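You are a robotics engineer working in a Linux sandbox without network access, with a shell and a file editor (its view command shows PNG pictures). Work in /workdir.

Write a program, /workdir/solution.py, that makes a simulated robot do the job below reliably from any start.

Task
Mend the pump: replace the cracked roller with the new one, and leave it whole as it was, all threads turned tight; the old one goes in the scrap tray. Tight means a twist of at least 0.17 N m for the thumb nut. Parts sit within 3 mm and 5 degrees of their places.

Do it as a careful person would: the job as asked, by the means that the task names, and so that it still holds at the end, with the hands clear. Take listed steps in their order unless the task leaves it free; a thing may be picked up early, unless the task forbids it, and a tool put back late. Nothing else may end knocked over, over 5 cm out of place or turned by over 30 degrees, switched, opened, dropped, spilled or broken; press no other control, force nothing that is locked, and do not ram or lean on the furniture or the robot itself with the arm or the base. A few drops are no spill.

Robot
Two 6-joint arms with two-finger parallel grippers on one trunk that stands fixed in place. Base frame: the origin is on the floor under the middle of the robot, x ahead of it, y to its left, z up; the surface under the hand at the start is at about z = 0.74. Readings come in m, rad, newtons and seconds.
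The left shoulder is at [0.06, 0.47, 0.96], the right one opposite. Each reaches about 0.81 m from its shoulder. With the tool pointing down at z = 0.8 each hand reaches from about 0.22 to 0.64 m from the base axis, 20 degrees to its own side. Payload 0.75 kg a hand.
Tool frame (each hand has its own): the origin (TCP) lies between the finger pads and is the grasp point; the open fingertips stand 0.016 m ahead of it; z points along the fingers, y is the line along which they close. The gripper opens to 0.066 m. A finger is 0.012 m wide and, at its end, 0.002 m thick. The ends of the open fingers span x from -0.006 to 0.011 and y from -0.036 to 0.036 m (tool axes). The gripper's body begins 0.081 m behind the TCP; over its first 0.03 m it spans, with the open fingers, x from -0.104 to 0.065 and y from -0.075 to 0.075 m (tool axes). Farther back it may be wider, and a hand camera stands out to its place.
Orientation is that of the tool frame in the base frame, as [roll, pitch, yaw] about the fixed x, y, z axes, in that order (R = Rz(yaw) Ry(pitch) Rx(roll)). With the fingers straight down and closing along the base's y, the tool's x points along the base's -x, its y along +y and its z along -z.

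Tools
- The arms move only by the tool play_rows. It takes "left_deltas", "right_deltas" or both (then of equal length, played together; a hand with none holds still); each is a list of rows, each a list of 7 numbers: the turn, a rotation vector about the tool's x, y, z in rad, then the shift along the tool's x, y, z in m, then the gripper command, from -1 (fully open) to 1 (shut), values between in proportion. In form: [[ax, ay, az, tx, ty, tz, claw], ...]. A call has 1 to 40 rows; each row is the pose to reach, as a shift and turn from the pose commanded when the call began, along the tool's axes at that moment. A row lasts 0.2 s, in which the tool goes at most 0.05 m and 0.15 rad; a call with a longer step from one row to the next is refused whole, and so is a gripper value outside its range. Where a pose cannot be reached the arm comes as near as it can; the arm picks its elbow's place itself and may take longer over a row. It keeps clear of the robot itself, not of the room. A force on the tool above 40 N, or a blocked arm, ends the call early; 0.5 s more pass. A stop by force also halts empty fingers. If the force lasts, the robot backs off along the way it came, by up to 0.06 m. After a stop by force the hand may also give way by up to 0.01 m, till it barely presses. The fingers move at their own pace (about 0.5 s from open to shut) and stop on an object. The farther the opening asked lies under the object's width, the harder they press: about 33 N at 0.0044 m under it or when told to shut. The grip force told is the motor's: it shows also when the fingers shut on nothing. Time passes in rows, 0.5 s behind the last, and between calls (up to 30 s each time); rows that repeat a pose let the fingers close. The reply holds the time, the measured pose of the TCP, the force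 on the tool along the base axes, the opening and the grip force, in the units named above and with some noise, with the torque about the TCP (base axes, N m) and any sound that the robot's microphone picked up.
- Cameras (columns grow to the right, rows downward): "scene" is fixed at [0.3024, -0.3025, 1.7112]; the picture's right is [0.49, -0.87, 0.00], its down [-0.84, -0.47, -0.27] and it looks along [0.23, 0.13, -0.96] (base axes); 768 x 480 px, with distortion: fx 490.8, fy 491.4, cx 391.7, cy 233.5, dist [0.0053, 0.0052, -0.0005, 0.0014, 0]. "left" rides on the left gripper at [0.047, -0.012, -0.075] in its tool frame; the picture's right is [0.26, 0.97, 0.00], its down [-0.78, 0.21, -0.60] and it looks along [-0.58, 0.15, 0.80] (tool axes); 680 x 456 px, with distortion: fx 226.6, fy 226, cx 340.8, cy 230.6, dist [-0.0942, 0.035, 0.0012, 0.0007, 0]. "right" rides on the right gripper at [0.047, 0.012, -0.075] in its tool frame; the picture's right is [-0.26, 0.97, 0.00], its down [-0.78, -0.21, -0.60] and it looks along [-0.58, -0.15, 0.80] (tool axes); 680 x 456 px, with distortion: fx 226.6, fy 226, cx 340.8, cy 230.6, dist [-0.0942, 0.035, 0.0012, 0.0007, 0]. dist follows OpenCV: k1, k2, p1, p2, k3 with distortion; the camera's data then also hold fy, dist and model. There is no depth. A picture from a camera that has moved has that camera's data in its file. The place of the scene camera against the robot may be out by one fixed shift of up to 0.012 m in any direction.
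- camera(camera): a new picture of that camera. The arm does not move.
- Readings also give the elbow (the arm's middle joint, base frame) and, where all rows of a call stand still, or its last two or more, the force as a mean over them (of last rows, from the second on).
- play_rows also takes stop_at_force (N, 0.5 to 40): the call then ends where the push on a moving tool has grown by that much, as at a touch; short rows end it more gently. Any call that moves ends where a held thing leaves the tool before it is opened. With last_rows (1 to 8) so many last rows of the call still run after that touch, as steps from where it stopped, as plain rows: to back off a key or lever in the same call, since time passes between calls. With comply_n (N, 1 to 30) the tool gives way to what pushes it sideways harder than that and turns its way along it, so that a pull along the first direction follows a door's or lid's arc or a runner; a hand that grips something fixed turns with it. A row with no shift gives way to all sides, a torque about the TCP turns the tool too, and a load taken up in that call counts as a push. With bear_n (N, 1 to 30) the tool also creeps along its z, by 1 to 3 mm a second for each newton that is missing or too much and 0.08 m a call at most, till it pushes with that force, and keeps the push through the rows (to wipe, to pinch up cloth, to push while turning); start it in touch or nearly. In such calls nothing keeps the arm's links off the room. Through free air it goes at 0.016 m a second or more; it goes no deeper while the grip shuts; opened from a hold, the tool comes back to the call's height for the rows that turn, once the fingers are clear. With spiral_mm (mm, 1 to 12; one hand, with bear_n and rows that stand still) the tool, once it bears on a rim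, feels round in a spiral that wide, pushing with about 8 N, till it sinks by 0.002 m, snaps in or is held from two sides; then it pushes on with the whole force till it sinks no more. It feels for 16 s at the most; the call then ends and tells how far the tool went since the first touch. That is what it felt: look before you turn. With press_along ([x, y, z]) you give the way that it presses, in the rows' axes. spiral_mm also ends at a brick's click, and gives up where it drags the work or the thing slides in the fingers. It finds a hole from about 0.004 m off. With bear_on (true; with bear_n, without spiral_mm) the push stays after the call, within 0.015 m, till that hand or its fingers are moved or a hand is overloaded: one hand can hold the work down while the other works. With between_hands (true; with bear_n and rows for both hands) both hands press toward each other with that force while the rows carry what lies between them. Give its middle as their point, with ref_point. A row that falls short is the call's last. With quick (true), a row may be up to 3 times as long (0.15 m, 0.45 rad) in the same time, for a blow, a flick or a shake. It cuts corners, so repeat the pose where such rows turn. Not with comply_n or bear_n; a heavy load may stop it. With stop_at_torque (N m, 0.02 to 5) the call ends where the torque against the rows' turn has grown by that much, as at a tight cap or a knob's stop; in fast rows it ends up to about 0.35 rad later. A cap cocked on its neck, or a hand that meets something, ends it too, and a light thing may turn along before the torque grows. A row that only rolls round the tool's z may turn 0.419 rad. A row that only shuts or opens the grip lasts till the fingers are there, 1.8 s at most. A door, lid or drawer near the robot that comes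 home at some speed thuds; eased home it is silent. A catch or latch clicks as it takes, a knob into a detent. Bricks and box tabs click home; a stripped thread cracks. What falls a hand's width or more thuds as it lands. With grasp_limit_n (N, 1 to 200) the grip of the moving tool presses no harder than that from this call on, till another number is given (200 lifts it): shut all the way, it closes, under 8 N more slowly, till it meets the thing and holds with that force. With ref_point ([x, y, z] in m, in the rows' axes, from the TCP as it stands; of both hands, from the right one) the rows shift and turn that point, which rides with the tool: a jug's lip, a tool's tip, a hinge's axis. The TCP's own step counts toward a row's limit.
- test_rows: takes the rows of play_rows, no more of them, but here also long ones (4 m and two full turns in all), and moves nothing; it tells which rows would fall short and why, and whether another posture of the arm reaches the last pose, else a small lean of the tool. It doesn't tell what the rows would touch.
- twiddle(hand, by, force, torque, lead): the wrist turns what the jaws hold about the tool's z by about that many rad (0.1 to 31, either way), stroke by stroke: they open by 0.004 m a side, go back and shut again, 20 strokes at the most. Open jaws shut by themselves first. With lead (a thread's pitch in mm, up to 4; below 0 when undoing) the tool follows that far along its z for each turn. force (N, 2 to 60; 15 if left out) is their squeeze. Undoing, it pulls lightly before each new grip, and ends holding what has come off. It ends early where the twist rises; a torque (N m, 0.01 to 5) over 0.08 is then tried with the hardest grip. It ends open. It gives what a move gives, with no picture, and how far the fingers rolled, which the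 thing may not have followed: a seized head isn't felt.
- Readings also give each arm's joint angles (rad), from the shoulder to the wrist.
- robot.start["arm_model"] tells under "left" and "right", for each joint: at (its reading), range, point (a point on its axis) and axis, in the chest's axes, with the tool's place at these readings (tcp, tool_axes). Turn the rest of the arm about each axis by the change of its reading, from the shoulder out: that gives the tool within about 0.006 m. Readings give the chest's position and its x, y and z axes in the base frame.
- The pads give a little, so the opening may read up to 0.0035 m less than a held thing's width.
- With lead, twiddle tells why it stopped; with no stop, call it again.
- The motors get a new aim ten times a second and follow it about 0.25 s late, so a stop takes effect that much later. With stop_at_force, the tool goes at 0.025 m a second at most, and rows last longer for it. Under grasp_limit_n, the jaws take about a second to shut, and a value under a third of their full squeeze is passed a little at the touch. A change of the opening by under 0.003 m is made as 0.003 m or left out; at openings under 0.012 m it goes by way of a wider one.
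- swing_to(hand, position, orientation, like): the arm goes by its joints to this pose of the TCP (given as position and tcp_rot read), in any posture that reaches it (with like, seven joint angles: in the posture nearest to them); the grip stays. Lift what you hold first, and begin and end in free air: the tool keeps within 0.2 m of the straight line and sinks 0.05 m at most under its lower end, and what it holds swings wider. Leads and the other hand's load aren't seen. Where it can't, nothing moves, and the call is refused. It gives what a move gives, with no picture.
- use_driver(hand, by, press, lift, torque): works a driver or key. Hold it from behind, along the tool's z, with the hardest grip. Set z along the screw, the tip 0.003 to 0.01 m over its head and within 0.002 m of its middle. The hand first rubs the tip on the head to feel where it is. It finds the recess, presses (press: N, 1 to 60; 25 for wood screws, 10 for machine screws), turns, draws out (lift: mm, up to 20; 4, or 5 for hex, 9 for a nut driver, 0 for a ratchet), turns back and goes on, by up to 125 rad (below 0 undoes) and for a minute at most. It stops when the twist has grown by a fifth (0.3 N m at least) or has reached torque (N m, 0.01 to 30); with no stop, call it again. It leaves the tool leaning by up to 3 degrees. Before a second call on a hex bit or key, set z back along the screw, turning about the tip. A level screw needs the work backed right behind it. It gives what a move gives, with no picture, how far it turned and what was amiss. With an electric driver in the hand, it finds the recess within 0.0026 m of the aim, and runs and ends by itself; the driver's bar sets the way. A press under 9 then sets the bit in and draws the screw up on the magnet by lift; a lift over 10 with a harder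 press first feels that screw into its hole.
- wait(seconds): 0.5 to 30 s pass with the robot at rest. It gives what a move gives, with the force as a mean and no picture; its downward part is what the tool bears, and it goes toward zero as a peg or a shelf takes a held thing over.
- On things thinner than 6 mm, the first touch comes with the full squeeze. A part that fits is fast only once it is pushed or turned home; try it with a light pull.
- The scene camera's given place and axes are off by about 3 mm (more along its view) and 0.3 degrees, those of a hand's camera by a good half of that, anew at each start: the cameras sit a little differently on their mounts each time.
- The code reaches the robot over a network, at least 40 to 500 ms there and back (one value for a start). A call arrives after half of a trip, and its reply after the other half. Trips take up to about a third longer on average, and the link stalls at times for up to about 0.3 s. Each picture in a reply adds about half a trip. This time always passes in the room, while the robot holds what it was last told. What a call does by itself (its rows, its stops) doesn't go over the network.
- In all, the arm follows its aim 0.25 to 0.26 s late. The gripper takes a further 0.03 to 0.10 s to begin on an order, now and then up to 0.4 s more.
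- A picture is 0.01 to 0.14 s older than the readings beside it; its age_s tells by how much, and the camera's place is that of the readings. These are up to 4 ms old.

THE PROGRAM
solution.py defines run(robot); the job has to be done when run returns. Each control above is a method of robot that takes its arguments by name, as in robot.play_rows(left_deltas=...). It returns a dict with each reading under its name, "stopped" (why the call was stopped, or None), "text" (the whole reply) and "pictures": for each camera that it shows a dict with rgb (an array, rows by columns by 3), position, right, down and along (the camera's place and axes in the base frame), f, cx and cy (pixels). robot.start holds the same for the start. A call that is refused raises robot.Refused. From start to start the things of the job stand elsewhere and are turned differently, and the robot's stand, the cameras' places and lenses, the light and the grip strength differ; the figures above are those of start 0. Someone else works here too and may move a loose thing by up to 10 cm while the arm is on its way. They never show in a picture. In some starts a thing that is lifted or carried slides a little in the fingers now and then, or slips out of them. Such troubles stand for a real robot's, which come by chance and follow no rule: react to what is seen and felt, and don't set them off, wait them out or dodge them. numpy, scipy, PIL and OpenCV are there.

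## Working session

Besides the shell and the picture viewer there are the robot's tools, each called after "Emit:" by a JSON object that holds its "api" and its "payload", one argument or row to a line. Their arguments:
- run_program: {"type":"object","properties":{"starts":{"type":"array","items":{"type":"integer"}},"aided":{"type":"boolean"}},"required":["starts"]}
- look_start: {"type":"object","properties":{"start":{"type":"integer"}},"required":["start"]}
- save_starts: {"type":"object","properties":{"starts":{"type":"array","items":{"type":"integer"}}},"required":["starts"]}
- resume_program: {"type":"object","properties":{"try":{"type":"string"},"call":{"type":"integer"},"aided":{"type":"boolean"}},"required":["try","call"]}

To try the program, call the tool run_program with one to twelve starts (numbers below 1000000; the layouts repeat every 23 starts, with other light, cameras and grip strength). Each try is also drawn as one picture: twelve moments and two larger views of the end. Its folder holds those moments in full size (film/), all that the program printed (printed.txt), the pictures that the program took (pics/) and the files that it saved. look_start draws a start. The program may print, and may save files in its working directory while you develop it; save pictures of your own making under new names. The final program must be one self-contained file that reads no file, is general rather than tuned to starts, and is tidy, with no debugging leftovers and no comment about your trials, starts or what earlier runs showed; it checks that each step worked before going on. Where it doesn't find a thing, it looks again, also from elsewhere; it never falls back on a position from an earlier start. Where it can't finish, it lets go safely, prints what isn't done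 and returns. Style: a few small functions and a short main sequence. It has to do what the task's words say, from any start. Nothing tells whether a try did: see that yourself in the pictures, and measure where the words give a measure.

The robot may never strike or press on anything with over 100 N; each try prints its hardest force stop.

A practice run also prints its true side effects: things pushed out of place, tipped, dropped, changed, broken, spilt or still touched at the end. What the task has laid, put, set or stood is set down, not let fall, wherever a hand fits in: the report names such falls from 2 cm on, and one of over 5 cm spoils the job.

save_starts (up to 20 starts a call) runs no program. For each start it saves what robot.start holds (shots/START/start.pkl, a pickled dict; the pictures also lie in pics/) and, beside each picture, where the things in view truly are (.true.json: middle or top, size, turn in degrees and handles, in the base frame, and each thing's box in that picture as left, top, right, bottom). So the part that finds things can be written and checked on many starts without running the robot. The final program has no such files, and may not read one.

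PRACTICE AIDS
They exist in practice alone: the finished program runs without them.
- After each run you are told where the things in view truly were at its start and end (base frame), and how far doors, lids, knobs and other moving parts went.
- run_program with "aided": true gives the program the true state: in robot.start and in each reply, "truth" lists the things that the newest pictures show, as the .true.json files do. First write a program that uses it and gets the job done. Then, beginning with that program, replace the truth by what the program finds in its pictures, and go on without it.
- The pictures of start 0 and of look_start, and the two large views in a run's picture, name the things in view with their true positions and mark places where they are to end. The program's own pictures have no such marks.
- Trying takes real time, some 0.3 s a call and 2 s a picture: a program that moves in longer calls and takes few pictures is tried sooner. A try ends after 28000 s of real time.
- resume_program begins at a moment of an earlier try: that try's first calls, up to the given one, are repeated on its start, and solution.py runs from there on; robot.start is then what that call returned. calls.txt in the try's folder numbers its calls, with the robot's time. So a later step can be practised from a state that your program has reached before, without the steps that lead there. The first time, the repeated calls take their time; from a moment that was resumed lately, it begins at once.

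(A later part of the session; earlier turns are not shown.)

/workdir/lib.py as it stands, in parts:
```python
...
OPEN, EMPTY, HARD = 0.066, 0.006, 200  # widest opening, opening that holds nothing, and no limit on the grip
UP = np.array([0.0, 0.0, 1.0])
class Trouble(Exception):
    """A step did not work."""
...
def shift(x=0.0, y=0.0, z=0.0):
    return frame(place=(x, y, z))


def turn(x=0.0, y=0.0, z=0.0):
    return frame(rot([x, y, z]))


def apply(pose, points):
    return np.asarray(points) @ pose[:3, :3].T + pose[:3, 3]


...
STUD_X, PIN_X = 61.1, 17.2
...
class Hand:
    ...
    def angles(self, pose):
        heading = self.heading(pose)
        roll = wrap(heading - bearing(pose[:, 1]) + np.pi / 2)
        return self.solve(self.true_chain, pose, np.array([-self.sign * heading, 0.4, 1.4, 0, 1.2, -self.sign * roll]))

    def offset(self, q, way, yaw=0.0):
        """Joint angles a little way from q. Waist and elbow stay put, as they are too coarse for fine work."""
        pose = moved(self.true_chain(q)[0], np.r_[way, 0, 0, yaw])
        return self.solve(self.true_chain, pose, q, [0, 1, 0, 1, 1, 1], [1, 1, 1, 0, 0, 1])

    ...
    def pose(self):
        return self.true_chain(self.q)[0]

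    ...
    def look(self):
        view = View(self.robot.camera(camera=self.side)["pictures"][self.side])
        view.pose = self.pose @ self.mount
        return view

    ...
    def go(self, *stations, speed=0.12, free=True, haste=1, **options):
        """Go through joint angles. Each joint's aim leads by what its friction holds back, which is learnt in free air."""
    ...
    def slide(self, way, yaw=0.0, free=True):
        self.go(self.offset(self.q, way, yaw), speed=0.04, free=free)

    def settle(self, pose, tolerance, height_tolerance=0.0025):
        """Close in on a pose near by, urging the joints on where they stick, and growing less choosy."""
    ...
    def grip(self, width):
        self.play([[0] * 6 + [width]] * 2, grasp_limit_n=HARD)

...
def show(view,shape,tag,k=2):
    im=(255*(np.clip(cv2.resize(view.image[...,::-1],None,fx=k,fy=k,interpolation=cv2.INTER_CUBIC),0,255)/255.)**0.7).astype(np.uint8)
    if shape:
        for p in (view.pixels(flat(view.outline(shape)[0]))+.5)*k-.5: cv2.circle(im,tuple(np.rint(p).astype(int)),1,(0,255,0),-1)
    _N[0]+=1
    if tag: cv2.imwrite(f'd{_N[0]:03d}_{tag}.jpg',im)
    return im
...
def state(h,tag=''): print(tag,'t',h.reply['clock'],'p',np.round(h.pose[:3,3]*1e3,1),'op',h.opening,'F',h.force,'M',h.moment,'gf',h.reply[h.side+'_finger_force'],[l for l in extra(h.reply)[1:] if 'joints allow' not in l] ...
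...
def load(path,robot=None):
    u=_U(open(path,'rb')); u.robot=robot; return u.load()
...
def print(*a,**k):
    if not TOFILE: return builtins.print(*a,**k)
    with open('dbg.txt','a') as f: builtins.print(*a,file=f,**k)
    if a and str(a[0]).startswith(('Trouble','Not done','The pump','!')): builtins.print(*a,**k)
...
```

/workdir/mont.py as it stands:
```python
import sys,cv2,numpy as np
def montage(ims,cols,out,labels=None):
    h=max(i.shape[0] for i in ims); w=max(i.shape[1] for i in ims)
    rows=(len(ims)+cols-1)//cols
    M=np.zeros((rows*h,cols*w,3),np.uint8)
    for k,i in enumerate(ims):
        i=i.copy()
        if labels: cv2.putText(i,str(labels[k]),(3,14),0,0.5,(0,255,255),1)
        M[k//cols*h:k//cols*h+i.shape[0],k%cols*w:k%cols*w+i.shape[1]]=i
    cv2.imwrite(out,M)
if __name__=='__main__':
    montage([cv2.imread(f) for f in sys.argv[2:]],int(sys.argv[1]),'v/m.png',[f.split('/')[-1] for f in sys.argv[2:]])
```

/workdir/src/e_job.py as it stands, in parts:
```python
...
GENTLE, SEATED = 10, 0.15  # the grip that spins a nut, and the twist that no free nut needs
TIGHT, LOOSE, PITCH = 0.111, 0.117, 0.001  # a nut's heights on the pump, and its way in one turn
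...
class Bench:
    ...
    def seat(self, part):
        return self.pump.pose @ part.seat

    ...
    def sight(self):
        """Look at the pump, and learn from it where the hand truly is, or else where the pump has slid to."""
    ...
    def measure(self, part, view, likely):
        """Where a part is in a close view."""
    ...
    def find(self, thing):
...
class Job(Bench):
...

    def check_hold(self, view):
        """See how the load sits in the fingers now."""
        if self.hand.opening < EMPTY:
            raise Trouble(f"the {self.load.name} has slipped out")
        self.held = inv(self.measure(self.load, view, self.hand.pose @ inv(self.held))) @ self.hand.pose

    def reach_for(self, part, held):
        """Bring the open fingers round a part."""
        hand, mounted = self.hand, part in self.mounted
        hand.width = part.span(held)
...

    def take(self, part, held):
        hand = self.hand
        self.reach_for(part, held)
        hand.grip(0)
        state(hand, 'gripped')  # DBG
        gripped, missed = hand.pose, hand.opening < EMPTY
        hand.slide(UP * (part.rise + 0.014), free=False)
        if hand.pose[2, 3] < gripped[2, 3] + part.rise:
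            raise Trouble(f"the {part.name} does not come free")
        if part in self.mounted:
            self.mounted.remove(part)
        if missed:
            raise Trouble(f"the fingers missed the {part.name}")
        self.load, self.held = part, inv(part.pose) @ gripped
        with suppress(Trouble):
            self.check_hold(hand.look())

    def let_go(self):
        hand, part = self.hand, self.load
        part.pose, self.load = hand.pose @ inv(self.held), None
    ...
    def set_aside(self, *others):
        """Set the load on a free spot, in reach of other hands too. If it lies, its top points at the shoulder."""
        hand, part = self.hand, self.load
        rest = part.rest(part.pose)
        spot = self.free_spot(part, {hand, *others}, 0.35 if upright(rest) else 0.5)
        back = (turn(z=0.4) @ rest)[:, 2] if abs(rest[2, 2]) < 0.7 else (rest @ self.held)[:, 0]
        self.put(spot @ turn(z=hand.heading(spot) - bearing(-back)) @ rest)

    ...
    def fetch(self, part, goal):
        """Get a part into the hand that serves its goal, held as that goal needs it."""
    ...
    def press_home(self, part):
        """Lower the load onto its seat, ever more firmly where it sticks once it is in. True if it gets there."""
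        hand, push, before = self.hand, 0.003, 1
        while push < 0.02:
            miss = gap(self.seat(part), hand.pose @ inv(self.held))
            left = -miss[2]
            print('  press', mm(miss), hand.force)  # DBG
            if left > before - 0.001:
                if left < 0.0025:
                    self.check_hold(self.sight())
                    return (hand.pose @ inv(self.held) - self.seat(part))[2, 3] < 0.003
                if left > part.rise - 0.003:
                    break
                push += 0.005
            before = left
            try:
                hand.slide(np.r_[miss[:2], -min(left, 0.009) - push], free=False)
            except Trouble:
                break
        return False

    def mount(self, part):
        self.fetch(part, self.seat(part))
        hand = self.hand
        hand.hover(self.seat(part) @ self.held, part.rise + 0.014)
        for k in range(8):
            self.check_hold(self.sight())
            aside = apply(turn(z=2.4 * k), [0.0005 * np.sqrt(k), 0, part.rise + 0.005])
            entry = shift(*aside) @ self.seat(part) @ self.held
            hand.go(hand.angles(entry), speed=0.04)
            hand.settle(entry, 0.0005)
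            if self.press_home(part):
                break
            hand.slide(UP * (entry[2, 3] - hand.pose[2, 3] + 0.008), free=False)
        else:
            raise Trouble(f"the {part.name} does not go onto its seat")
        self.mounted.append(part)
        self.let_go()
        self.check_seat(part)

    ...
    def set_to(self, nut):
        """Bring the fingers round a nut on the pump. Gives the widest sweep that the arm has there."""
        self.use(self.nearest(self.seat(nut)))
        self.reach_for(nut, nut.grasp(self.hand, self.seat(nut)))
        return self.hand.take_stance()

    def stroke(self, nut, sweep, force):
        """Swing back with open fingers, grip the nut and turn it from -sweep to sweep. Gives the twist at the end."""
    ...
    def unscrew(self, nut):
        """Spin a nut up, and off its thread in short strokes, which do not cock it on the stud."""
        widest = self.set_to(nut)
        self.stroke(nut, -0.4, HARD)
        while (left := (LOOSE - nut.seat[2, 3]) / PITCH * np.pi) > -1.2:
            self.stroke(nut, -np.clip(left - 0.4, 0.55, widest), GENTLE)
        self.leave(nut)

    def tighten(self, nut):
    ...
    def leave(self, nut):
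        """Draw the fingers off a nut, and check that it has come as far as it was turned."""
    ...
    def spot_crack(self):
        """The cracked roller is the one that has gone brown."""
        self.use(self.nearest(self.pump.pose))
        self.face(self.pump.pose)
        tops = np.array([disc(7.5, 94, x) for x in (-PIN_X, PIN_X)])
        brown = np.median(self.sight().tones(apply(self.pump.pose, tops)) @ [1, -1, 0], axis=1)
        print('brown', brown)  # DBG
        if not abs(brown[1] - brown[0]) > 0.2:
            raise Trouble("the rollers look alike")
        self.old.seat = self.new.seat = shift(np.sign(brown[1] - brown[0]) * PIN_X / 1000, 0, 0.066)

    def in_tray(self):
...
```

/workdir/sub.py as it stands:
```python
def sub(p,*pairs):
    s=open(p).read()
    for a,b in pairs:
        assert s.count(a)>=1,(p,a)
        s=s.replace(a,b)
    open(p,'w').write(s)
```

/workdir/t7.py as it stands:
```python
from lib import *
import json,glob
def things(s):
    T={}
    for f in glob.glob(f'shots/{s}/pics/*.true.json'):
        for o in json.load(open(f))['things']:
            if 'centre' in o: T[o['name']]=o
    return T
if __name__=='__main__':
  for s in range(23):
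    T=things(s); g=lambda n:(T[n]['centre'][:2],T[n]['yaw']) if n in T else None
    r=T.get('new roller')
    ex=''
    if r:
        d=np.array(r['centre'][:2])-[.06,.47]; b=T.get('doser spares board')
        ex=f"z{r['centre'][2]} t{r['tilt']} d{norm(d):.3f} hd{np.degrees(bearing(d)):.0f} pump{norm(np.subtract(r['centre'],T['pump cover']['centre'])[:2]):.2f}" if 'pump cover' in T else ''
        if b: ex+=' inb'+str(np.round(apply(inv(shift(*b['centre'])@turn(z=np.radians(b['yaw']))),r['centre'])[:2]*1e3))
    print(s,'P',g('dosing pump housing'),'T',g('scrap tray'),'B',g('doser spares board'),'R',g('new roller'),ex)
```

Emit:
{"api": "run_program", "payload": {
  "starts": [242,234,243],
  "aided": true
}}

```text
start 242: the program ran to its end; ended at 188 s after 104 calls; force stops 0; side effects: none; picture: runs/038_start242/film.png
truly, at the start (base frame, m): dosing pump housing middle [0.526, -0.102, 0.801], turned -117.0 degrees; pump roller middle [0.539, -0.09, 0.82], turned -117.0 degrees; new roller middle [0.474, 0.146, 0.762], turned -66.0 degrees; roller bridge middle [0.531, -0.105, 0.84], turned -117.0 degrees; pump cover middle [0.531, -0.105, 0.841], turned -117.0 degrees; thumb nut middle [0.558, -0.051, 0.86], turned -117.0 degrees; thumb nut middle [0.504, -0.16, 0.86], turned -117.0 degrees; cracked roller middle [0.523, -0.12, 0.82], turned -117.0 degrees; scrap tray top [0.509, -0.358, 0.744], turned -94.0 degrees; scrap tray middle [0.509, -0.358, 0.752], turned -94.0 degrees; doser spares board middle [0.51, 0.17, 0.75], turned -72.0 degrees
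truly, at the end (base frame, m): dosing pump housing middle [0.518, -0.103, 0.801], turned -116.0 degrees; pump roller middle [0.531, -0.091, 0.82], turned -116.0 degrees; new roller middle [0.474, 0.146, 0.762], turned -66.0 degrees; roller bridge middle [0.524, -0.107, 0.84], turned -117.0 degrees; pump cover middle [0.523, -0.106, 0.841], turned -116.0 degrees; thumb nut middle [0.551, -0.051, 0.861], turned 165.0 degrees; thumb nut middle [0.497, -0.16, 0.861], turned 160.0 degrees; cracked roller middle [0.516, -0.121, 0.82], turned -116.0 degrees; scrap tray top [0.509, -0.358, 0.744], turned -94.0 degrees; scrap tray middle [0.509, -0.358, 0.752], turned -94.0 degrees; doser leaflet middle [0.78, -0.021, 0.873], turned -86.0 degrees; doser spares board middle [0.51, 0.17, 0.75], turned -72.0 degrees
! 200 0.01 lean 0.52 rose [-1.4 -0.3  0.3][-0.2  0.2  0.2] Fz 0.0 -1.4 op 0.0238 [(0.842, 0)]
!    back [-1.4 -0.3  0.3][-0.2  0.2  0.2] [2.1 3.  0.2]
! 10 0.01 lean 0.51 rose [-0.3 -0.2  0.1][-0.1  0.2 -0.3] Fz 0.7 -6.3 op 0.0242 [(0.841, 0)]
!    back [-0.5 -0.5  0.6][-0.2  0.2 -0.2] [-5.5 -2.4  0.4]
! 10 0.014 lean 0.51 rose [-0.5 -0.8  0.8][-0.4  0.2 -0.1] Fz -0.7 -2.7 op 0.024 [(0.841, 0)]
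!    back [-0.4 -0.6  0.6][-0.5  0.2 -0.1] [-15.6 -11.3  -0.2]
! 200 0.014 lean 0.51 rose [-0.7  0.2  0.5][-0.3  0.   0.1] Fz -0.4 -6.6 op 0.0236 [(0.841, 0)]
!    back [-0.8  0.2  0.5][-0.3 -0.   0.1] [ 2.2  3.  -0.5]
! 10 0.02 lean 0.52 rose [-1.3 -1.7  1.9][-0.7  0.2 -0.1] Fz -0.5 -6.9 op 0.0241 [(0.842, 1)]
!    back [-0.2 -0.1  0.3][-0.4  0.2  0. ] [-5.7 -2.6 -3.2]
! 200 0.02 lean 0.51 rose [-0.8 -1.6  1.5][-0.5  0.4 -0.2] Fz 0.3 -3.4 op 0.0234 [(0.842, 1)]
!    back [-0.1 -0.3 -0.2][-0.3  0.3 -0. ] [5.6 5.3 0.2]
! 200 0.01 lean 0.01 rose [-0.1 -0.   0.1][-0.   0.   0.7] Fz 2.0 -9.9 op 0.0235 [(0.841, 0)]
!    back [-0.1 -0.   0.2][-0.   0.   0.7] [-1.8 -1.1 -2.2]
! 10 0.01 lean 0.02 rose [-0.4 -0.1  0.1][-0.   0.1  0.9] Fz 2.8 -6.5 op 0.0242 [(0.841, 0)]
!    back [-0.3 -0.1  0.2][-0.   0.   0.9] [ 9.6  6.4 -0.3]
! 10 0.014 lean 0.0 rose [-1.6 -0.5  0.6][-0.1  0.4  0.8] Fz 0.1 -6.5 op 0.0241 [(0.841, 0)]
!    back [-1.5 -0.6  0.7][-0.1  0.4  0.8] [-4.  -3.1  0.9]
! 200 0.014 lean 0.0 rose [-1.8 -0.   0.1][-0.2  0.4  0.7] Fz 1.7 -8.9 op 0.0234 [(0.841, 0)]
!    back [-1.8 -0.   0.2][-0.2  0.4  0.7] [-1.8 -0.9 -0.2]
! 10 0.02 lean 0.01 rose [-1.6 -1.8  4.7][-0.2  0.3  0.6] Fz 0.2 -6.1 op 0.0241 [(0.841, 0)]
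!    back [-1.3 -1.8  4.6][-0.1  0.3  0.5] [-1.6 -1.7  1.9]
! 200 0.02 lean 0.01 rose [-4.2 -0.2 -0. ][-0.5  0.8  0.9] Fz 0.6 -13.7 op 0.0235 [(0.841, 0)]
!    back [-4.1 -0.3  0. ][-0.5  0.8  0.8] [ 9.1  6.9 -3.2]

start 234: the program ran to its end; ended at 201 s after 109 calls; force stops 4, the hardest at 40 N; side effects: none; picture: runs/038_start234/film.png
truly, at the start (base frame, m): dosing pump housing middle [0.455, -0.143, 0.801], turned -126.0 degrees; pump roller middle [0.47, -0.132, 0.82], turned -126.0 degrees; new roller middle [0.636, 0.119, 0.751], turned -94.0 degrees; roller bridge middle [0.46, -0.146, 0.84], turned -126.0 degrees; pump cover middle [0.46, -0.146, 0.841], turned -126.0 degrees; thumb nut middle [0.496, -0.097, 0.86], turned -126.0 degrees; thumb nut middle [0.425, -0.196, 0.86], turned -126.0 degrees; cracked roller middle [0.45, -0.16, 0.82], turned -126.0 degrees; scrap tray top [0.629, -0.381, 0.744], turned -110.0 degrees; doser spares board middle [0.568, 0.155, 0.75], turned -93.0 degrees; scrap tray middle [0.629, -0.381, 0.752], turned -110.0 degrees
truly, at the end (base frame, m): dosing pump housing middle [0.45, -0.147, 0.801], turned -126.0 degrees; pump roller middle [0.465, -0.137, 0.82], turned -126.0 degrees; new roller middle [0.636, 0.119, 0.751], turned -94.0 degrees; roller bridge middle [0.455, -0.151, 0.84], turned -126.0 degrees; pump cover middle [0.455, -0.151, 0.841], turned -126.0 degrees; thumb nut middle [0.491, -0.102, 0.861], turned 142.0 degrees; thumb nut middle [0.419, -0.2, 0.861], turned 141.0 degrees; cracked roller middle [0.445, -0.164, 0.82], turned -126.0 degrees; scrap tray top [0.629, -0.381, 0.744], turned -110.0 degrees; scrap tray middle [0.629, -0.381, 0.752], turned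 -110.0 degrees; doser spares board middle [0.568, 0.155, 0.75], turned -93.0 degrees; doser leaflet middle [0.817, -0.023, 0.873], turned -79.0 degrees
! 200 0.01 lean 0.09 rose [-0.2 -0.4  0.2][-0.   0.   1.2] Fz -0.2 -6.3 op 0.0238 [(0.841, 0)]
!    back [-0.2 -0.2  0.1][0.1 0.1 1.2] [15.8 13.6 -3.1]
! 10 0.01 lean 0.1 rose [-0.9 -0.9  1.1][-0.1 -0.1  0.6] Fz 0.4 -3.7 op 0.0242 [(0.842, 0)]
!    back [-0.8 -0.6  0.8][ 0.  -0.   0.7] [14.3 12.  -1.1]
! stopped in row 5 (right hand): the force on the tool passed its limit at 40 N (the readings are from after the stop); the commanded pose is now the measured one
! stopped in row 6 (right hand): the force on the tool passed its limit at 40 N (the readings are from after the stop); the commanded pose is now the measured one
! stopped in row 4 (right hand): the force on the tool passed its limit at 40 N (the readings are from after the stop); the commanded pose is now the measured one
! stopped in row 4 (right hand): the force on the tool passed its limit at 40 N (the readings are from after the stop); the commanded pose is now the measured one
! 200 0.01 lean 0.01 rose [-1.2 -0.8 -0.1][-0.1  0.4  0.8] Fz 3.7 -6.9 op 0.0238 [(0.841, 0)]
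!    back [-1.2 -0.9 -0. ][-0.1  0.4  0.7] [0.9 4.  0. ]
! 10 0.01 lean 0.01 rose [-0.4 -0.4  0.3][-0.2  0.   0.5] Fz 1.8 -5.5 op 0.0242 [(0.841, 0)]
!    back [-0.3 -0.4  0.3][-0.2  0.   0.6] [3.3 2.3 0.2]
! 10 0.014 lean 0.01 rose [-0.3 -0.9  1. ][-0.1  0.1  0.6] Fz -0.1 -8.8 op 0.0242 [(0.841, 0)]
!    back [ 0.1 -0.9  0.9][-0.1  0.   0.8] [3.2 3.2 5.4]
! 200 0.014 lean 0.01 rose [-1.5 -1.  -0. ][-0.2  0.4  0.6] Fz 3.0 -14.7 op 0.0235 [(0.841, 0)]
!    back [-1.4 -1.1 -0.1][-0.2  0.4  0.7] [12.7  9.8  2.1]
! 10 0.02 lean 0.03 rose [-2.3 -3.5  9.1][-0.5  0.2  0.6] Fz 0.2 -5.9 op 0.0227 [(0.841, 0)]
!    back [-2.4 -4.2  6.2][-0.6  0.5  0.5] [-9.  -8.2  6. ]
! 200 0.02 lean 0.02 rose [-3.4 -2.1  0.2][-0.6  0.9  0.8] Fz 0.1 -18.3 op 0.0235 [(0.841, 0)]
!    back [-3.2 -2.1  0.2][-0.5  0.8  0.8] [6.6 5.4 0.1]

start 243: the program ran to its end; ended at 147 s after 106 calls; force stops 2, the hardest at 40 N; side effects: none; picture: runs/038_start243/film.png
truly, at the start (base frame, m): dosing pump housing middle [0.464, -0.068, 0.801], turned -52.0 degrees; pump roller middle [0.458, -0.051, 0.82], turned -52.0 degrees; new roller middle [0.496, 0.188, 0.762], turned -161.0 degrees; roller bridge middle [0.469, -0.064, 0.84], turned -52.0 degrees; pump cover middle [0.469, -0.064, 0.841], turned -52.0 degrees; thumb nut middle [0.431, -0.016, 0.86], turned -52.0 degrees; thumb nut middle [0.507, -0.112, 0.86], turned -52.0 degrees; cracked roller middle [0.48, -0.078, 0.82], turned -52.0 degrees; scrap tray top [0.5, -0.299, 0.744], turned -117.0 degrees; doser spares board middle [0.522, 0.214, 0.75], turned -81.0 degrees; scrap tray middle [0.5, -0.299, 0.752], turned -117.0 degrees
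truly, at the end (base frame, m): dosing pump housing middle [0.451, -0.076, 0.801], turned -48.0 degrees; pump roller middle [0.444, -0.059, 0.82], turned -48.0 degrees; new roller middle [0.496, 0.188, 0.762], turned -161.0 degrees; roller bridge middle [0.456, -0.072, 0.84], turned -48.0 degrees; pump cover middle [0.455, -0.073, 0.841], turned -48.0 degrees; thumb nut middle [0.415, -0.027, 0.861], turned -137.0 degrees; thumb nut middle [0.496, -0.118, 0.861], turned -129.0 degrees; cracked roller middle [0.467, -0.085, 0.82], turned -48.0 degrees; scrap tray top [0.5, -0.299, 0.744], turned -117.0 degrees; doser spares board middle [0.522, 0.214, 0.75], turned -81.0 degrees; scrap tray middle [0.5, -0.299, 0.752], turned -117.0 degrees; doser leaflet middle [0.789, -0.043, 0.873], turned -79.0 degrees
! 200 0.01 lean 0.1 rose [-1.1 -1.6  0.2][-0.6  0.3  0.7] Fz 0.5 -10.9 op 0.0236 [(0.841, 0)]
!    back [-1.  -1.6  0.2][-0.5  0.2  0.8] [8.  4.8 0.9]
! 10 0.01 lean 0.09 rose [-0.9 -1.   0.1][-0.2  0.2  0.7] Fz -0.4 -3.1 op 0.0239 [(0.841, 0)]
!    back [-0.9 -1.1  0.3][-0.2  0.2  0.8] [15.3 10.9  0.6]
! 10 0.014 lean 0.08 rose [-1.4 -2.   0. ][-0.6  0.4  0.6] Fz 0.1 -9.3 op 0.0239 [(0.841, 0)]
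!    back [-1.3 -2.1  0.2][-0.6  0.3  0.7] [-10.6  -9.4  -0.5]
! 200 0.014 lean 0.08 rose [-1.4 -1.7 -0.3][-0.4  0.3  1.1] Fz 0.2 -5.5 op 0.0236 [(0.841, 0)]
!    back [-1.3 -1.7 -0.2][-0.4  0.3  1.1] [10.7  7.4  1.4]
! stopped in row 6 (right hand): the force on the tool passed its limit at 40 N (the readings are from after the stop); the commanded pose is now the measured one
! stopped in row 4 (right hand): the force on the tool passed its limit at 40 N (the readings are from after the stop); the commanded pose is now the measured one
! 200 0.01 lean 0.27 rose [-1.5 -0.4 -0.2][-0.3  0.3  0.1] Fz -0.6 -7.4 op 0.0236 [(0.841, 0)]
!    back [-1.4 -0.5 -0.1][-0.4  0.2  0.1] [-7.9 -7.3 -2.1]
! 10 0.01 lean 0.28 rose [-2.9 -1.2 -0.1][-0.7  0.5  0.1] Fz 0.0 0.3 op 0.0243 [(0.841, 0)]
!    back [-2.8 -1.2  0. ][-0.7  0.4  0.1] [-2.2 -1.2  0.4]
! 10 0.014 lean 0.27 rose [-3.  -1.1 -0. ][-0.3  0.5 -0.1] Fz -0.1 -6.6 op 0.0239 [(0.841, 0)]
!    back [-3.3 -1.5  0.3][-0.5  0.6 -0. ] [-3.8 -0.6  0.5]
! 200 0.014 lean 0.27 rose [-1.2 -0.7  0. ][-0.3  0.3  0. ] Fz -0.8 -3.1 op 0.0236 [(0.841, 0)]
!    back [-1.1 -0.8  0.1][-0.2  0.3 -0.1] [14.4 17.4  2.8]
! 10 0.02 lean 0.27 rose [-2.5 -1.3 -0.2][-0.6  0.5 -0.1] Fz -0.4 -4.8 op 0.0239 [(0.841, 0)]
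!    back [-2.9 -1.6  0.1][-0.6  0.7  0.1] [-8.  -7.3 -0.8]
! 200 0.02 lean 0.27 rose [-2.7 -1.5 -0.5][-0.5  0.7 -0.2] Fz -1.2 -0.9 op 0.0236 [(0.841, 0)]
!    back [-2.8 -1.7 -0.3][-0.5  0.8 -0.2] [ 0.6  2.7 -0.4]
```

```bash
cd /workdir && cat > t25.py <<'EOF'
from lib import *
import sys
M=load(f'runs/{sys.argv[1]}/moves.pkl')
big=[i for i,m in enumerate(M) if m[6]==.04 and m[5] and abs(m[2][2])<1e-6 and abs((m[4]-m[1])[2])>.008]
print(len(M),big)
for i in range(int(sys.argv[2]),int(sys.argv[3])):
    side,q,way,lead,got,free,speed=M[i]
    print(i,speed,free,'q',q.round(2),'way',(way*1e3).round(),'lead',(lead*1e3).round(),'err',((got-q)*1e3).round())
EOF
python t25.py 037_start238 0 0
```

```text
314 [26, 39, 47, 81, 126, 158, 159, 161, 162, 177, 188, 196, 198, 216, 224, 226, 227, 228, 230, 232, 261, 263]
```

```bash
cd /workdir && python t25.py 037_start238 218 238;  python t25.py 037_start238 154 166; grep -m3 -h "joints allow" -r runs/0[01]*/printed.txt | head -3 | cut -c1-600
```

```text
314 [26, 39, 47, 81, 126, 158, 159, 161, 162, 177, 188, 196, 198, 216, 224, 226, 227, 228, 230, 232, 261, 263]
218 0.04 False q [0.84 0.89 0.79 0.05 1.25 0.05] way [ 0. 18.  0. -0. 12.  0.] lead [ -0. -28. -15.   1.   4.   2.] err [ -0. -12.  -5.  -0.   2.   0.]
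219 0.04 False q [0.84 0.89 0.78 0.05 1.26 0.05] way [ 0. 15.  0.  1.  2. -0.] lead [ -0. -28.  -9.   1.   4.   2.] err [  0.  -0. -13.   2.  16.  -1.]
220 0.04 False q [0.84 0.9  0.77 0.05 1.27 0.05] way [ 0.  7.  0. -3. -5.  0.] lead [ -0. -28.   4.  -2.  -3.   3.] err [ 0. -6.  0.  1.  3. -0.]
221 0.04 True q [0.84 0.84 0.77 0.05 1.29 0.05] way [  0. -50.   0.  -0.  19.   0.] lead [ -0. -28.   4.  -2.   4.   3.] err [ 1. 12.  1. -4.  8.  7.]
222 0.12 True q [0.84 0.77 0.8  0.04 1.29 0.06] way [ -0. -78.  27.   0.  -9.   0.] lead [ -1. -32.  -4.   2.  -2.  -3.] err [-0. -4. -2.  1. -2. -0.]
223 0.12 True q [0.87 0.82 0.83 0.02 1.22 0.02] way [ 0. 34.  0. -0. -9.  0.] lead [  3. -25.  -4.   2.  -2.   4.] err [ 4.  3. 10.  2. -5.  7.]
224 0.04 True q [0.87 0.85 0.84 0.01 1.19 0.02] way [  0.  35.   0. -13. -25.  -9.] lead [ -1. -26. -14.  -2.  -2.  -3.] err [ -0.   6. -14.  -2.   5.  -5.]
225 0.04 True q [0.87 0.86 0.83 0.01 1.21 0.02] way [ 0. -1.  0.  2.  9.  5.] lead [ -1. -28.   0.   2.   4.   4.] err [-0.  1. -4. -1. 11.  2.]
226 0.04 True q [0.87 0.86 0.82 0.01 1.21 0.01] way [ 0.  1.  0.  1. -7. -2.] lead [ -1. -28.   5.   3.  -3.  -3.] err [  0.  -1. -14.  -1.  13.   2.]
227 0.04 True q [0.87 0.87 0.81 0.01 1.22 0.02] way [ 0. 10.  0. -0. -1. -2.] lead [ -1. -28.  19.   3. -11.  -3.] err [ 0. -2. 12.  3. -2.  2.]
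228 0.04 True q [0.87 0.86 0.82 0.01 1.21 0.02] way [ 0. -4.  0. -3. -9. -2.] lead [ -1. -27.   7.  -2.  -3.  -3.] err [-0.  5. 14. -1. -2. -3.]
229 0.04 True q [0.87 0.86 0.84 0.01 1.2  0.02] way [  0. -11.   0.   2. -11.   3.] lead [ -1. -29.  -7.   2.  -2.   4.] err [-1.  5. -1.  2.  2. -1.]
230 0.04 True q [0.87 0.86 0.84 0.01 1.2  0.01] way [ 0. -5.  0.  1. -2. -0.] lead [ -0. -30.  -6.   1.  -3.   3.] err [ -1.   4. -20.   1.  11.   0.]
231 0.04 True q [0.87 0.87 0.82 0.01 1.22 0.01] way [ 0.  6.  0.  1.  8. -2.] lead [  1. -32.  14.   1.   4.  -2.] err [ 0.  9. -6. -1. 26.  1.]
232 0.04 True q [0.87 0.87 0.81 0.01 1.22 0.01] way [  0.  -6.   0.  -1. -20.  -1.] lead [  0. -34.  20.   1.  -2.  -3.] err [-0.  3. 24.  1. -3.  0.]
233 0.04 True q [0.87 0.86 0.83 0.01 1.2  0.01] way [  0. -15.   0.  -0. -19.  -1.] lead [  0. -35.  -4.  -0.  -2.  -3.] err [ 0.  2.  4. -3. -1.  0.]
234 0.04 False q [0.87 0.79 0.84 0.01 1.22 0.01] way [  0. -67.   0.   0.  25.  -0.] lead [  0. -36. -12.   3.   4.  -4.] err [-0. -5. -3.  3.  4. -1.]
235 0.12 True q [0.87 0.76 0.81 0.01 1.25 0.01] way [  0. -26. -23.   0.  30.  -0.] lead [  0. -36. -10.  -0.   4.  -3.] err [-0. -8.  3. -1. -1. -0.]
236 0.12 True q [0.86 0.81 0.84 0.02 1.21 0.01] way [ 0. 34.  0. -0. -9.  0.] lead [  3. -33.  -4.   2.  -2.   4.] err [  3. -17.   6.   2.   0.   5.]
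237 0.04 True q [0.87 0.85 0.85 0.01 1.18 0.02] way [  0.  57.   0. -10. -22.   1.] lead [  0. -29. -10.  -2.  -2.   1.] err [ 1. -3. -1.  0. -4. -1.]
314 [26, 39, 47, 81, 126, 158, 159, 161, 162, 177, 188, 196, 198, 216, 224, 226, 227, 228, 230, 232, 261, 263]
154 0.04 True q [ 0.91  0.43  2.13 -0.13  0.57  0.25] way [ 0.  0.  0. -2. -6. -1.] lead [  2. -22.  -4.  -1.  -2.   1.] err [ 0.  0.  0. -2. -1.  1.]
155 0.04 False q [ 0.91  0.36  2.13 -0.12  0.63  0.24] way [  0. -67.   0.  16.  63. -19.] lead [  2. -22.  -4.   2.   4.  -3.] err [ 2. -7.  0. -0.  3.  2.]
156 0.12 True q [ 0.75  0.83  0.89  0.1   1.35 -0.89] way [  0.  35.  -0.   0. -15.  -1.] lead [ -0. -22.  -4.   1.  -2.  -3.] err [-3.  2.  7. -1. -3. -4.]
157 0.04 True q [ 0.75  0.95  0.7   0.1   1.51 -0.89] way [   3.  109. -196.    0.  168.    6.] lead [  3. -22. -10.   2.   4.   4.] err [-1. -0.  4.  1.  4. -1.]
158 0.04 True q [ 0.75  0.94  0.7   0.1   1.51 -0.89] way [ 0.  0.  0.  3. -8. -1.] lead [  4. -22. -14.   2.  -2.   1.] err [  0.   2. -28.   1.  11.   1.]
159 0.04 True q [ 0.75  0.96  0.67  0.1   1.53 -0.89] way [ 0. 11.  0. -2. 13.  1.] lead [  4. -22.  14.  -1.   4.   2.] err [  1.  -3.  17.  -5. -11.   7.]
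160 0.04 True q [ 0.75  0.95  0.69  0.1   1.52 -0.89] way [ 0. -6.  0.  1. -4. -7.] lead [  3. -21.  -3.   3.  -2.  -3.] err [ 0.  6.  7.  0. -8.  0.]
161 0.04 True q [ 0.75  0.94  0.7   0.1   1.51 -0.89] way [  0. -10.   0.  -2.   2.  -0.] lead [  2. -23. -10.  -1.   4.  -3.] err [-0.  7.  9. -2. -8. -2.]
162 0.04 True q [ 0.75  0.94  0.71  0.1   1.5  -0.89] way [  0. -12.   0.   2.   0.   1.] lead [  2. -25. -20.   2.  11.   3.] err [  0.   4. -10.   1.   8.   0.]
163 0.04 False q [ 0.75  0.96  0.7   0.1   1.5  -0.89] way [  0.  21.   0.  -1. -10.  -0.] lead [  2. -27.  -9.  -0.  -2.   1.] err [-0.  3. -6.  0. -0.  1.]
164 0.04 False q [ 0.75  0.98  0.69  0.1   1.5  -0.89] way [ 0. 10.  0.  0. -1. -0.] lead [  2. -27.  -3.  -0.  -2.   0.] err [ -0. -14.  15.   0.  -7.   0.]
165 0.04 False q [ 0.75  0.97  0.71  0.1   1.49 -0.89] way [ 0.  7.  0.  1. -5. -0.] lead [  3. -27. -18.   0.  -3.  -1.] err [-0. -4. -4.  1.  3. -2.]
left joints allow a turn about the tool's z of: [3.84, -2.094]
right joints allow a turn about the tool's z of: [1.92, -4.014]
 t 32.1 p [ 423.8 -196.1  869.9] op 0.0402 F [-3.8 -1.9  1.5] M [-0.17  0.1   0.  ] gf 0.0 ["right joints allow a turn about the tool's z of: [2.269, -3.665]"]
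```

```bash
cd /workdir && cat > t26.py <<'EOF'
from lib import *
import sys,glob
M=sum((load(f) for f in glob.glob(sys.argv[1]+'/moves.pkl')),[])
for lo,hi in ((0,.8),(.8,1.),(1.,1.5),(1.5,3)):
  for j in (2,0):
    D=np.array([(m[3][j],(m[4]-m[1])[j]) for m in M if m[6]==.04 and m[5] and abs(m[2][2])<1e-6 and lo<m[1][2]<hi])*1e3
    a=np.polyfit(D[:,0],D[:,1],1)
    band=(-10,-4) if j==2 else (-2,3)
    print(j,lo,hi,len(D),'rms err',np.sqrt((D[:,1]**2).mean()).round(1),'slope',a[0].round(2),'zero at',(-a[1]/a[0]).round(1),'resid',(D[:,1]-np.polyval(a,D[:,0])).std().round(1),'with clip',np.sqrt(((D[:,1]-(D[:,0]-D[:,0].clip(*band)))**2).mean()).round(1))
EOF
python t26.py 'runs/03[67]*'
```

```text
2 0 0.8 305 rms err 6.1 slope 0.21 zero at -6.0 resid 5.6 with clip 8.8
0 0 0.8 305 rms err 0.8 slope 0.21 zero at 0.1 resid 0.6 with clip 0.7
2 0.8 1.0 817 rms err 5.7 slope 0.32 zero at -6.3 resid 5.1 with clip 6.2
0 0.8 1.0 817 rms err 0.8 slope 0.23 zero at 0.1 resid 0.7 with clip 0.8
2 1.0 1.5 356 rms err 3.6 slope 0.35 zero at -7.1 resid 2.9 with clip 3.4
0 1.0 1.5 356 rms err 0.9 slope 0.33 zero at -0.1 resid 0.7 with clip 0.8
2 1.5 3 267 rms err 2.2 slope 0.28 zero at -4.5 resid 1.7 with clip 3.5
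0 1.5 3 267 rms err 1.7 slope 0.49 zero at -0.1 resid 1.4 with clip 1.4
```

```bash
cd /workdir && ls runs/037_start239/pics | tail -12; ls runs/037_start240 | grep cov | tr '\n' ' '; cat t9.py | head -20
```

```text
239_scene.json
239_scene.png
241_right.json
241_right.png
243_scene.json
243_scene.png
249_scene.json
249_scene.png
251_right.json
251_right.png
253_scene.json
253_scene.png
d037_cov.jpg d038_cov.jpg d039_cov.jpg d065_cov.jpg d066_cov.jpg d067_cov.jpg d068_cov.jpg d069_cov.jpg from t7 import *
from mont import montage
t=Thing('tray',TRAY,(.89,.11,-.75))
ims=[];lab=[]
def crop(v,shape,k=4,w=400,h=300):
    im=show(v,shape,'',k); c=(v.project(np.vstack([s[0] for s in shape]).mean(0))*k).astype(int)
    im=cv2.copyMakeBorder(im,600,600,600,600,0); return im[c[1]+600-h//2:c[1]+600+h//2,c[0]+600-w//2:c[0]+600+w//2]
if __name__=='__main__':
  for s in (0,3,4,9,11,14,15,16,17,18,21,22,1,13,20,12):
    v=View(pickle.load(open(f'shots/{s}/start.pkl','rb'))['pictures']['scene']); T=things(s)
    for p in v.patches(t)[:1]:
        pose,q=v.match(t,p,[]); ims.append(crop(v,placed(t.shape,pose))); lab.append(f"{s} {q:.2f} {T.get('scrap tray',{}).get('size')}")
  montage(ims,4,'v/m.png',lab)
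```

```bash
cd /workdir && python - <<'EOF'
import cv2,numpy as np
from mont import montage
f=['runs/037_start239/pics/241_right.png','runs/037_start239/pics/251_right.png']
ims=[cv2.resize(cv2.imread(x),None,fx=2,fy=2,interpolation=cv2.INTER_CUBIC)[0:700,250:1150] for x in f]
ims+=[cv2.imread(f'runs/037_start240/d0{n}_cov.jpg')[0:700,250:1150] for n in (69,39)]
montage(ims,2,'v/m.png')
EOF
```

```text
(no output)
```

View /workdir/v/m.png

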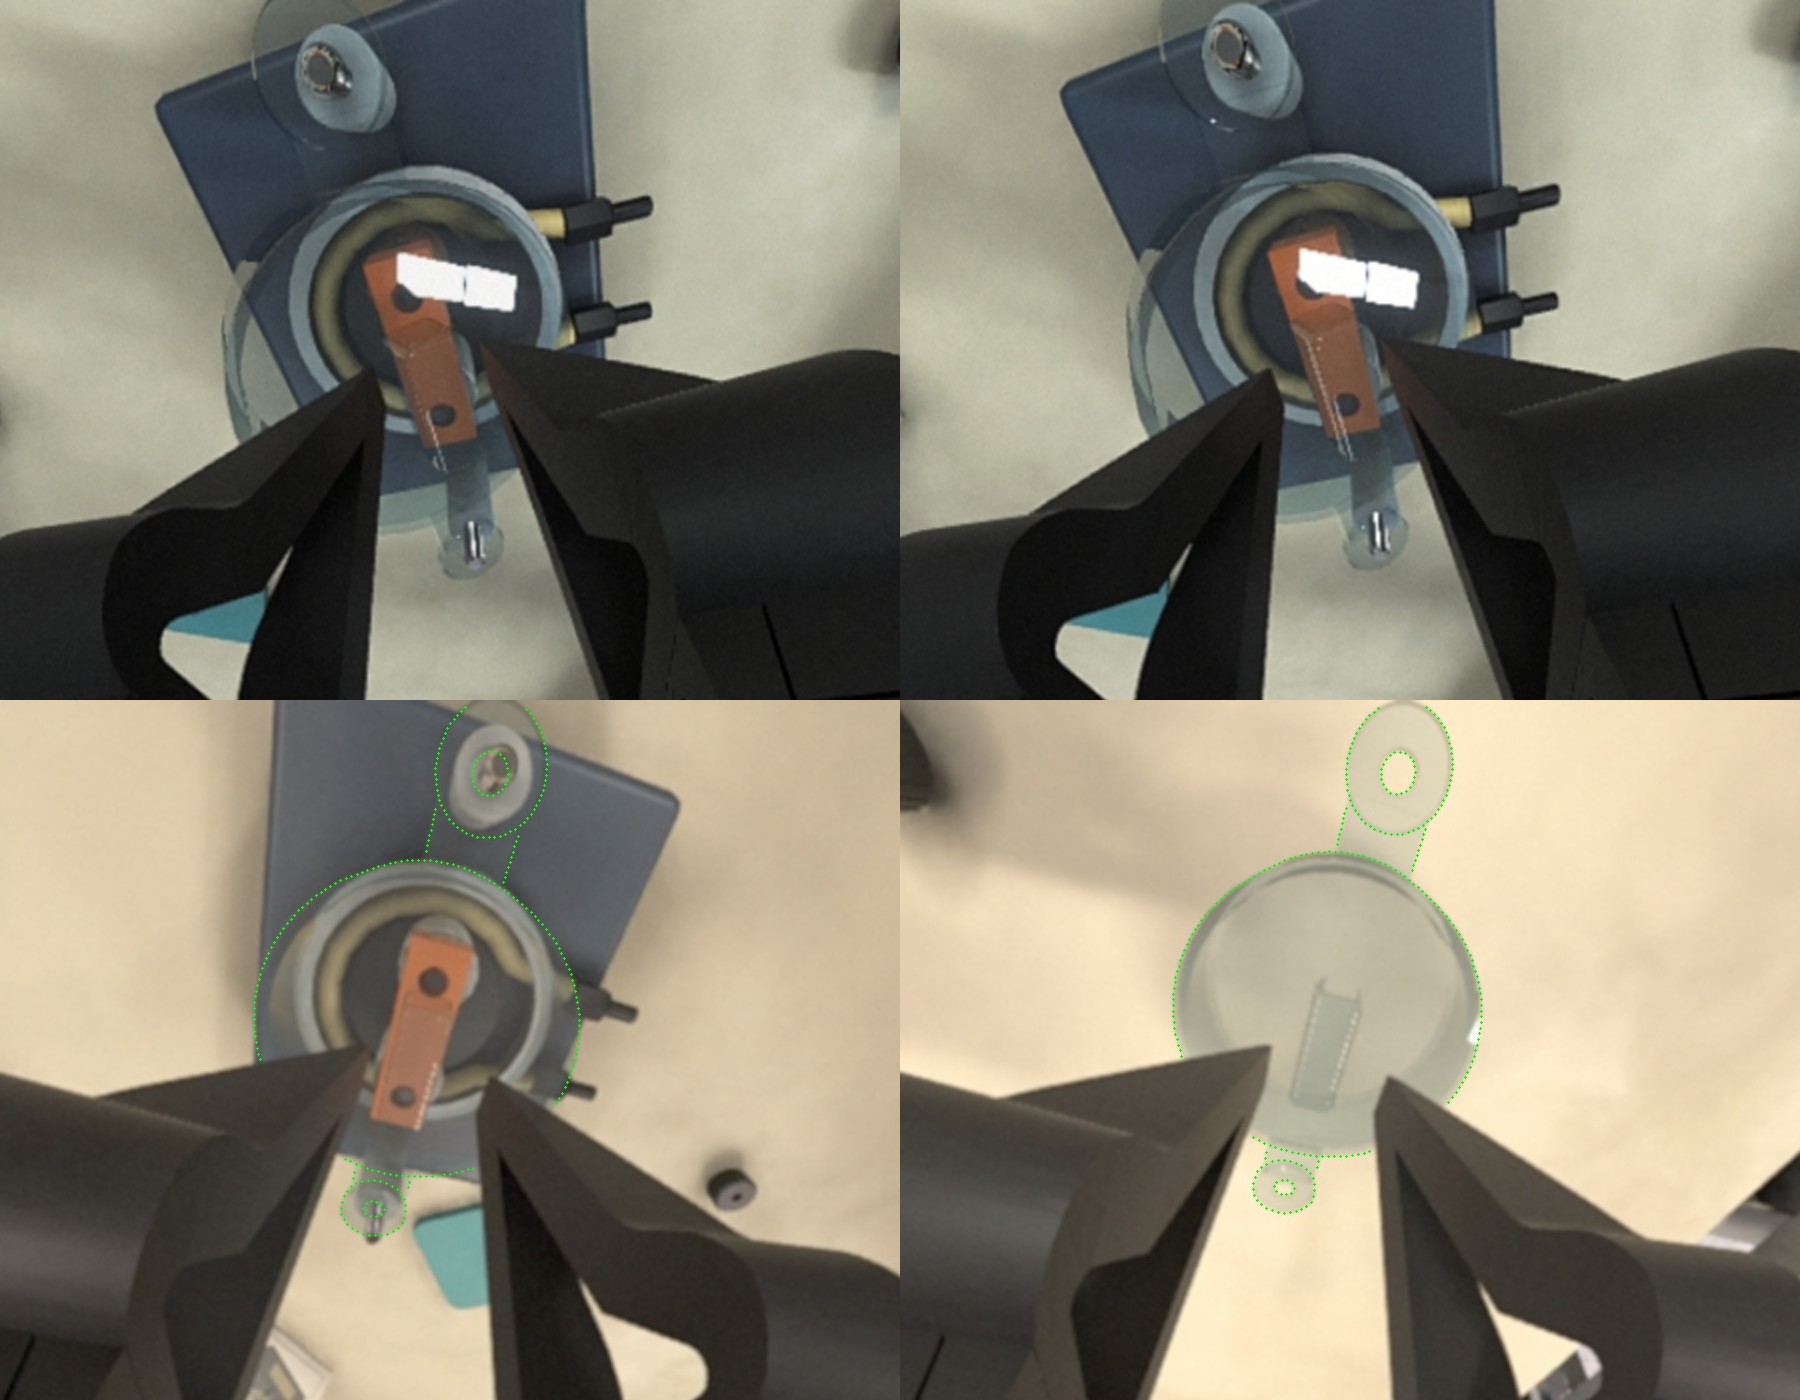

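```bash
cd /workdir && cp -r src src_v037 && python - <<'EOF'
from sub import sub
sub('src/e_job.py',
('''    def check_hold(self, view):
        """See how the load sits in the fingers now."""
        if self.hand.opening < EMPTY:
            raise Trouble(f"the {self.load.name} has slipped out")
        self.held = inv(self.measure(self.load, view, self.hand.pose @ inv(self.held))) @ self.hand.pose
''','''    def check_hold(self, view):
        """See how the load sits in the fingers now. False if that does not show."""
        if self.hand.opening < EMPTY:
            raise Trouble(f"the {self.load.name} is not in the fingers")
        with suppress(Trouble):
            self.held = inv(self.measure(self.load, view, self.hand.pose @ inv(self.held))) @ self.hand.pose
            return True
        return False
'''),
('''    def take(self, part, held):
        hand = self.hand
        self.reach_for(part, held)
        hand.grip(0)
        state(hand, 'gripped')  # DBG
        gripped, missed = hand.pose, hand.opening < EMPTY
        hand.slide(UP * (part.rise + 0.014), free=False)
        if hand.pose[2, 3] < gripped[2, 3] + part.rise:
            raise Trouble(f"the {part.name} does not come free")
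        if part in self.mounted:
            self.mounted.remove(part)
        if missed:
            raise Trouble(f"the fingers missed the {part.name}")
        self.load, self.held = part, inv(part.pose) @ gripped
        with suppress(Trouble):
            self.check_hold(hand.look())
''','''    def lift(self, part):
        """Grip a part and pull lightly. True if it comes free; if not, the hand eases back."""
        hand = self.hand
        hand.grip(0)
        state(hand, 'gripped')  # DBG
        gripped, before, risen = hand.pose, -1, 0
        while hand.opening > EMPTY and before + 0.004 < risen < part.rise + 0.006:
            with suppress(Trouble):  # the joints' friction alone can cause a stop
                hand.slide(UP * (part.rise + 0.014 - risen), free=False)
            before, risen = risen, hand.pose[2, 3] - gripped[2, 3]
            state(hand, f'  risen {risen:.4f}')  # DBG
        if hand.opening > EMPTY and risen < part.rise + 0.002:
            hand.slide(-UP * (abs(risen) + 0.001), free=False)
            return False
        if part in self.mounted:
            self.mounted.remove(part)
        self.load, self.held = part, inv(part.pose) @ gripped
        self.check_hold(hand.look())
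        return True

    def take(self, part, held):
        self.reach_for(part, held)
        if not self.lift(part):
            raise Trouble(f"the {part.name} does not come free")
'''),
('''        with suppress(Trouble):
            self.check_hold(hand.look())
        if hand.opening < EMPTY:
            raise Trouble(f"the {part.name} has slipped out")
''','''        self.check_hold(hand.look())
'''),
('''            self.check_hold(self.sight())
            aside = apply(turn(z=2.4 * k), [0.0005 * np.sqrt(k), 0, part.rise + 0.005])
            entry = shift(*aside) @ self.seat(part) @ self.held
            hand.go(hand.angles(entry), speed=0.04)
            hand.settle(entry, 0.0005)
''','''            if not self.check_hold(self.sight()):
                raise Trouble(f"the {part.name} sits askew in the fingers")
            home = self.seat(part) @ self.held
            way = apply(turn(z=2.4 * k), [0.0005 * np.sqrt(k), 0, part.rise + 0.005])
            hand.go(hand.offset(hand.angles(home), way), speed=0.04)
            hand.settle(shift(*way) @ home, 0.0005)
'''),
('''hand.slide(UP * (entry[2, 3] - hand.pose[2, 3] + 0.008), free=False)''','''hand.slide(UP * (home[2, 3] - hand.pose[2, 3] + part.rise + 0.013), free=False)'''),
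('''        """Spin a nut up, and off its thread in short strokes, which do not cock it on the stud."""
        widest = self.set_to(nut)
        self.stroke(nut, -0.4, HARD)
        while (left := (LOOSE - nut.seat[2, 3]) / PITCH * np.pi) > -1.2:
            self.stroke(nut, -np.clip(left - 0.4, 0.55, widest), GENTLE)
        self.leave(nut)
''','''        """Spin a nut up to just short of its thread's end, then turn on and pull by turns till it comes off."""
        widest = self.set_to(nut)
        left = (LOOSE - nut.seat[2, 3]) / PITCH * np.pi - 0.65
        if left > 0:
            self.stroke(nut, -0.4, HARD)
            for _ in range(count := int(left / widest) + 1):
                self.stroke(nut, -left / count, GENTLE)
        for _ in range(10):
            self.stroke(nut, -min(0.8, widest), GENTLE)
            if self.lift(nut):
                return
        self.leave(nut)
        raise Trouble("the thumb nut does not come off")
'''),
('''        if part in self.mounted:
            if part in self.nuts:
                self.unscrew(part)
            self.fetch(part, self.seat(part))
            self.set_aside()
        else:
            self.find(part)
''','''        if part not in self.mounted:
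            return self.find(part)
        if part in self.nuts:
            self.unscrew(part)
        else:
            self.fetch(part, self.seat(part))
        self.set_aside()
'''),
('''        self.old.seat = self.new.seat = shift(np.sign(brown[1] - brown[0]) * PIN_X / 1000, 0, 0.066)
''','''        way = np.sign(brown[1] - brown[0])
        self.old.seat[0, 3] = way * PIN_X / 1000
        self.new.seat = self.old.seat @ shift(-way * 0.0007)  # its rim has to get past the tube
'''),
)
EOF
grep -n "held" src/e_job.py | head -50
```

```text
26:    def span(self, held):
28:        return min(np.ptp(apply(inv(held), self.shape[0][0])[:, 1]) + 0.013, OPEN)
47:        self.hand, self.load, self.held = self.hands[0], None, None  # held: the tool's pose in the load's frame
78:        return self.hand.fingers() + placed(self.load.opaque, self.hand.pose @ inv(self.held), 30, False)
178:            self.held = inv(self.measure(self.load, view, self.hand.pose @ inv(self.held))) @ self.hand.pose
182:    def reach_for(self, part, held):
185:        hand.width = part.span(held)
186:        hand.hover((self.seat(part) if mounted else part.pose) @ held)
189:        hand.settle(part.pose @ held, 0.001)
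207:        self.load, self.held = part, inv(part.pose) @ gripped
211:    def take(self, part, held):
212:        self.reach_for(part, held)
218:        part.pose, self.load = hand.pose @ inv(self.held), None
219:        hand.grip(part.span(self.held))
225:        hand.hover(pose @ self.held, 0.015)
227:        hand.slide(UP * (part.foot(pose) - part.foot(hand.pose @ inv(self.held)) - 0.004), free=False)
228:        state(hand, 'down'); print(mm(gap(hand.pose @ inv(self.held), pose)))  # DBG
237:        back = (turn(z=0.4) @ rest)[:, 2] if abs(rest[2, 2]) < 0.7 else (rest @ self.held)[:, 0]
245:        pose = middle @ downward(heading + 2.7) @ turn(y=0.68) @ inv(self.held)
265:    def square_up(self, part, held=downward(0)):
267:        angle = self.hand.heading(part.pose) - bearing(-(part.pose @ held)[:, 0])
275:        """Get a part into the hand that serves its goal, held as that goal needs it."""
285:        held = part.grasp(hand, goal)
286:        self.square_up(part, held)
287:        self.take(part, held)
293:            miss = gap(self.seat(part), hand.pose @ inv(self.held))
299:                    return (hand.pose @ inv(self.held) - self.seat(part))[2, 3] < 0.003
313:        hand.hover(self.seat(part) @ self.held, part.rise + 0.014)
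317:            home = self.seat(part) @ self.held
446:            self.put(spot @ turn(z=self.hand.heading(spot) - bearing(-self.held[:, 0])))
454:            part.pose, self.load = hand.pose @ inv(self.held), None
```

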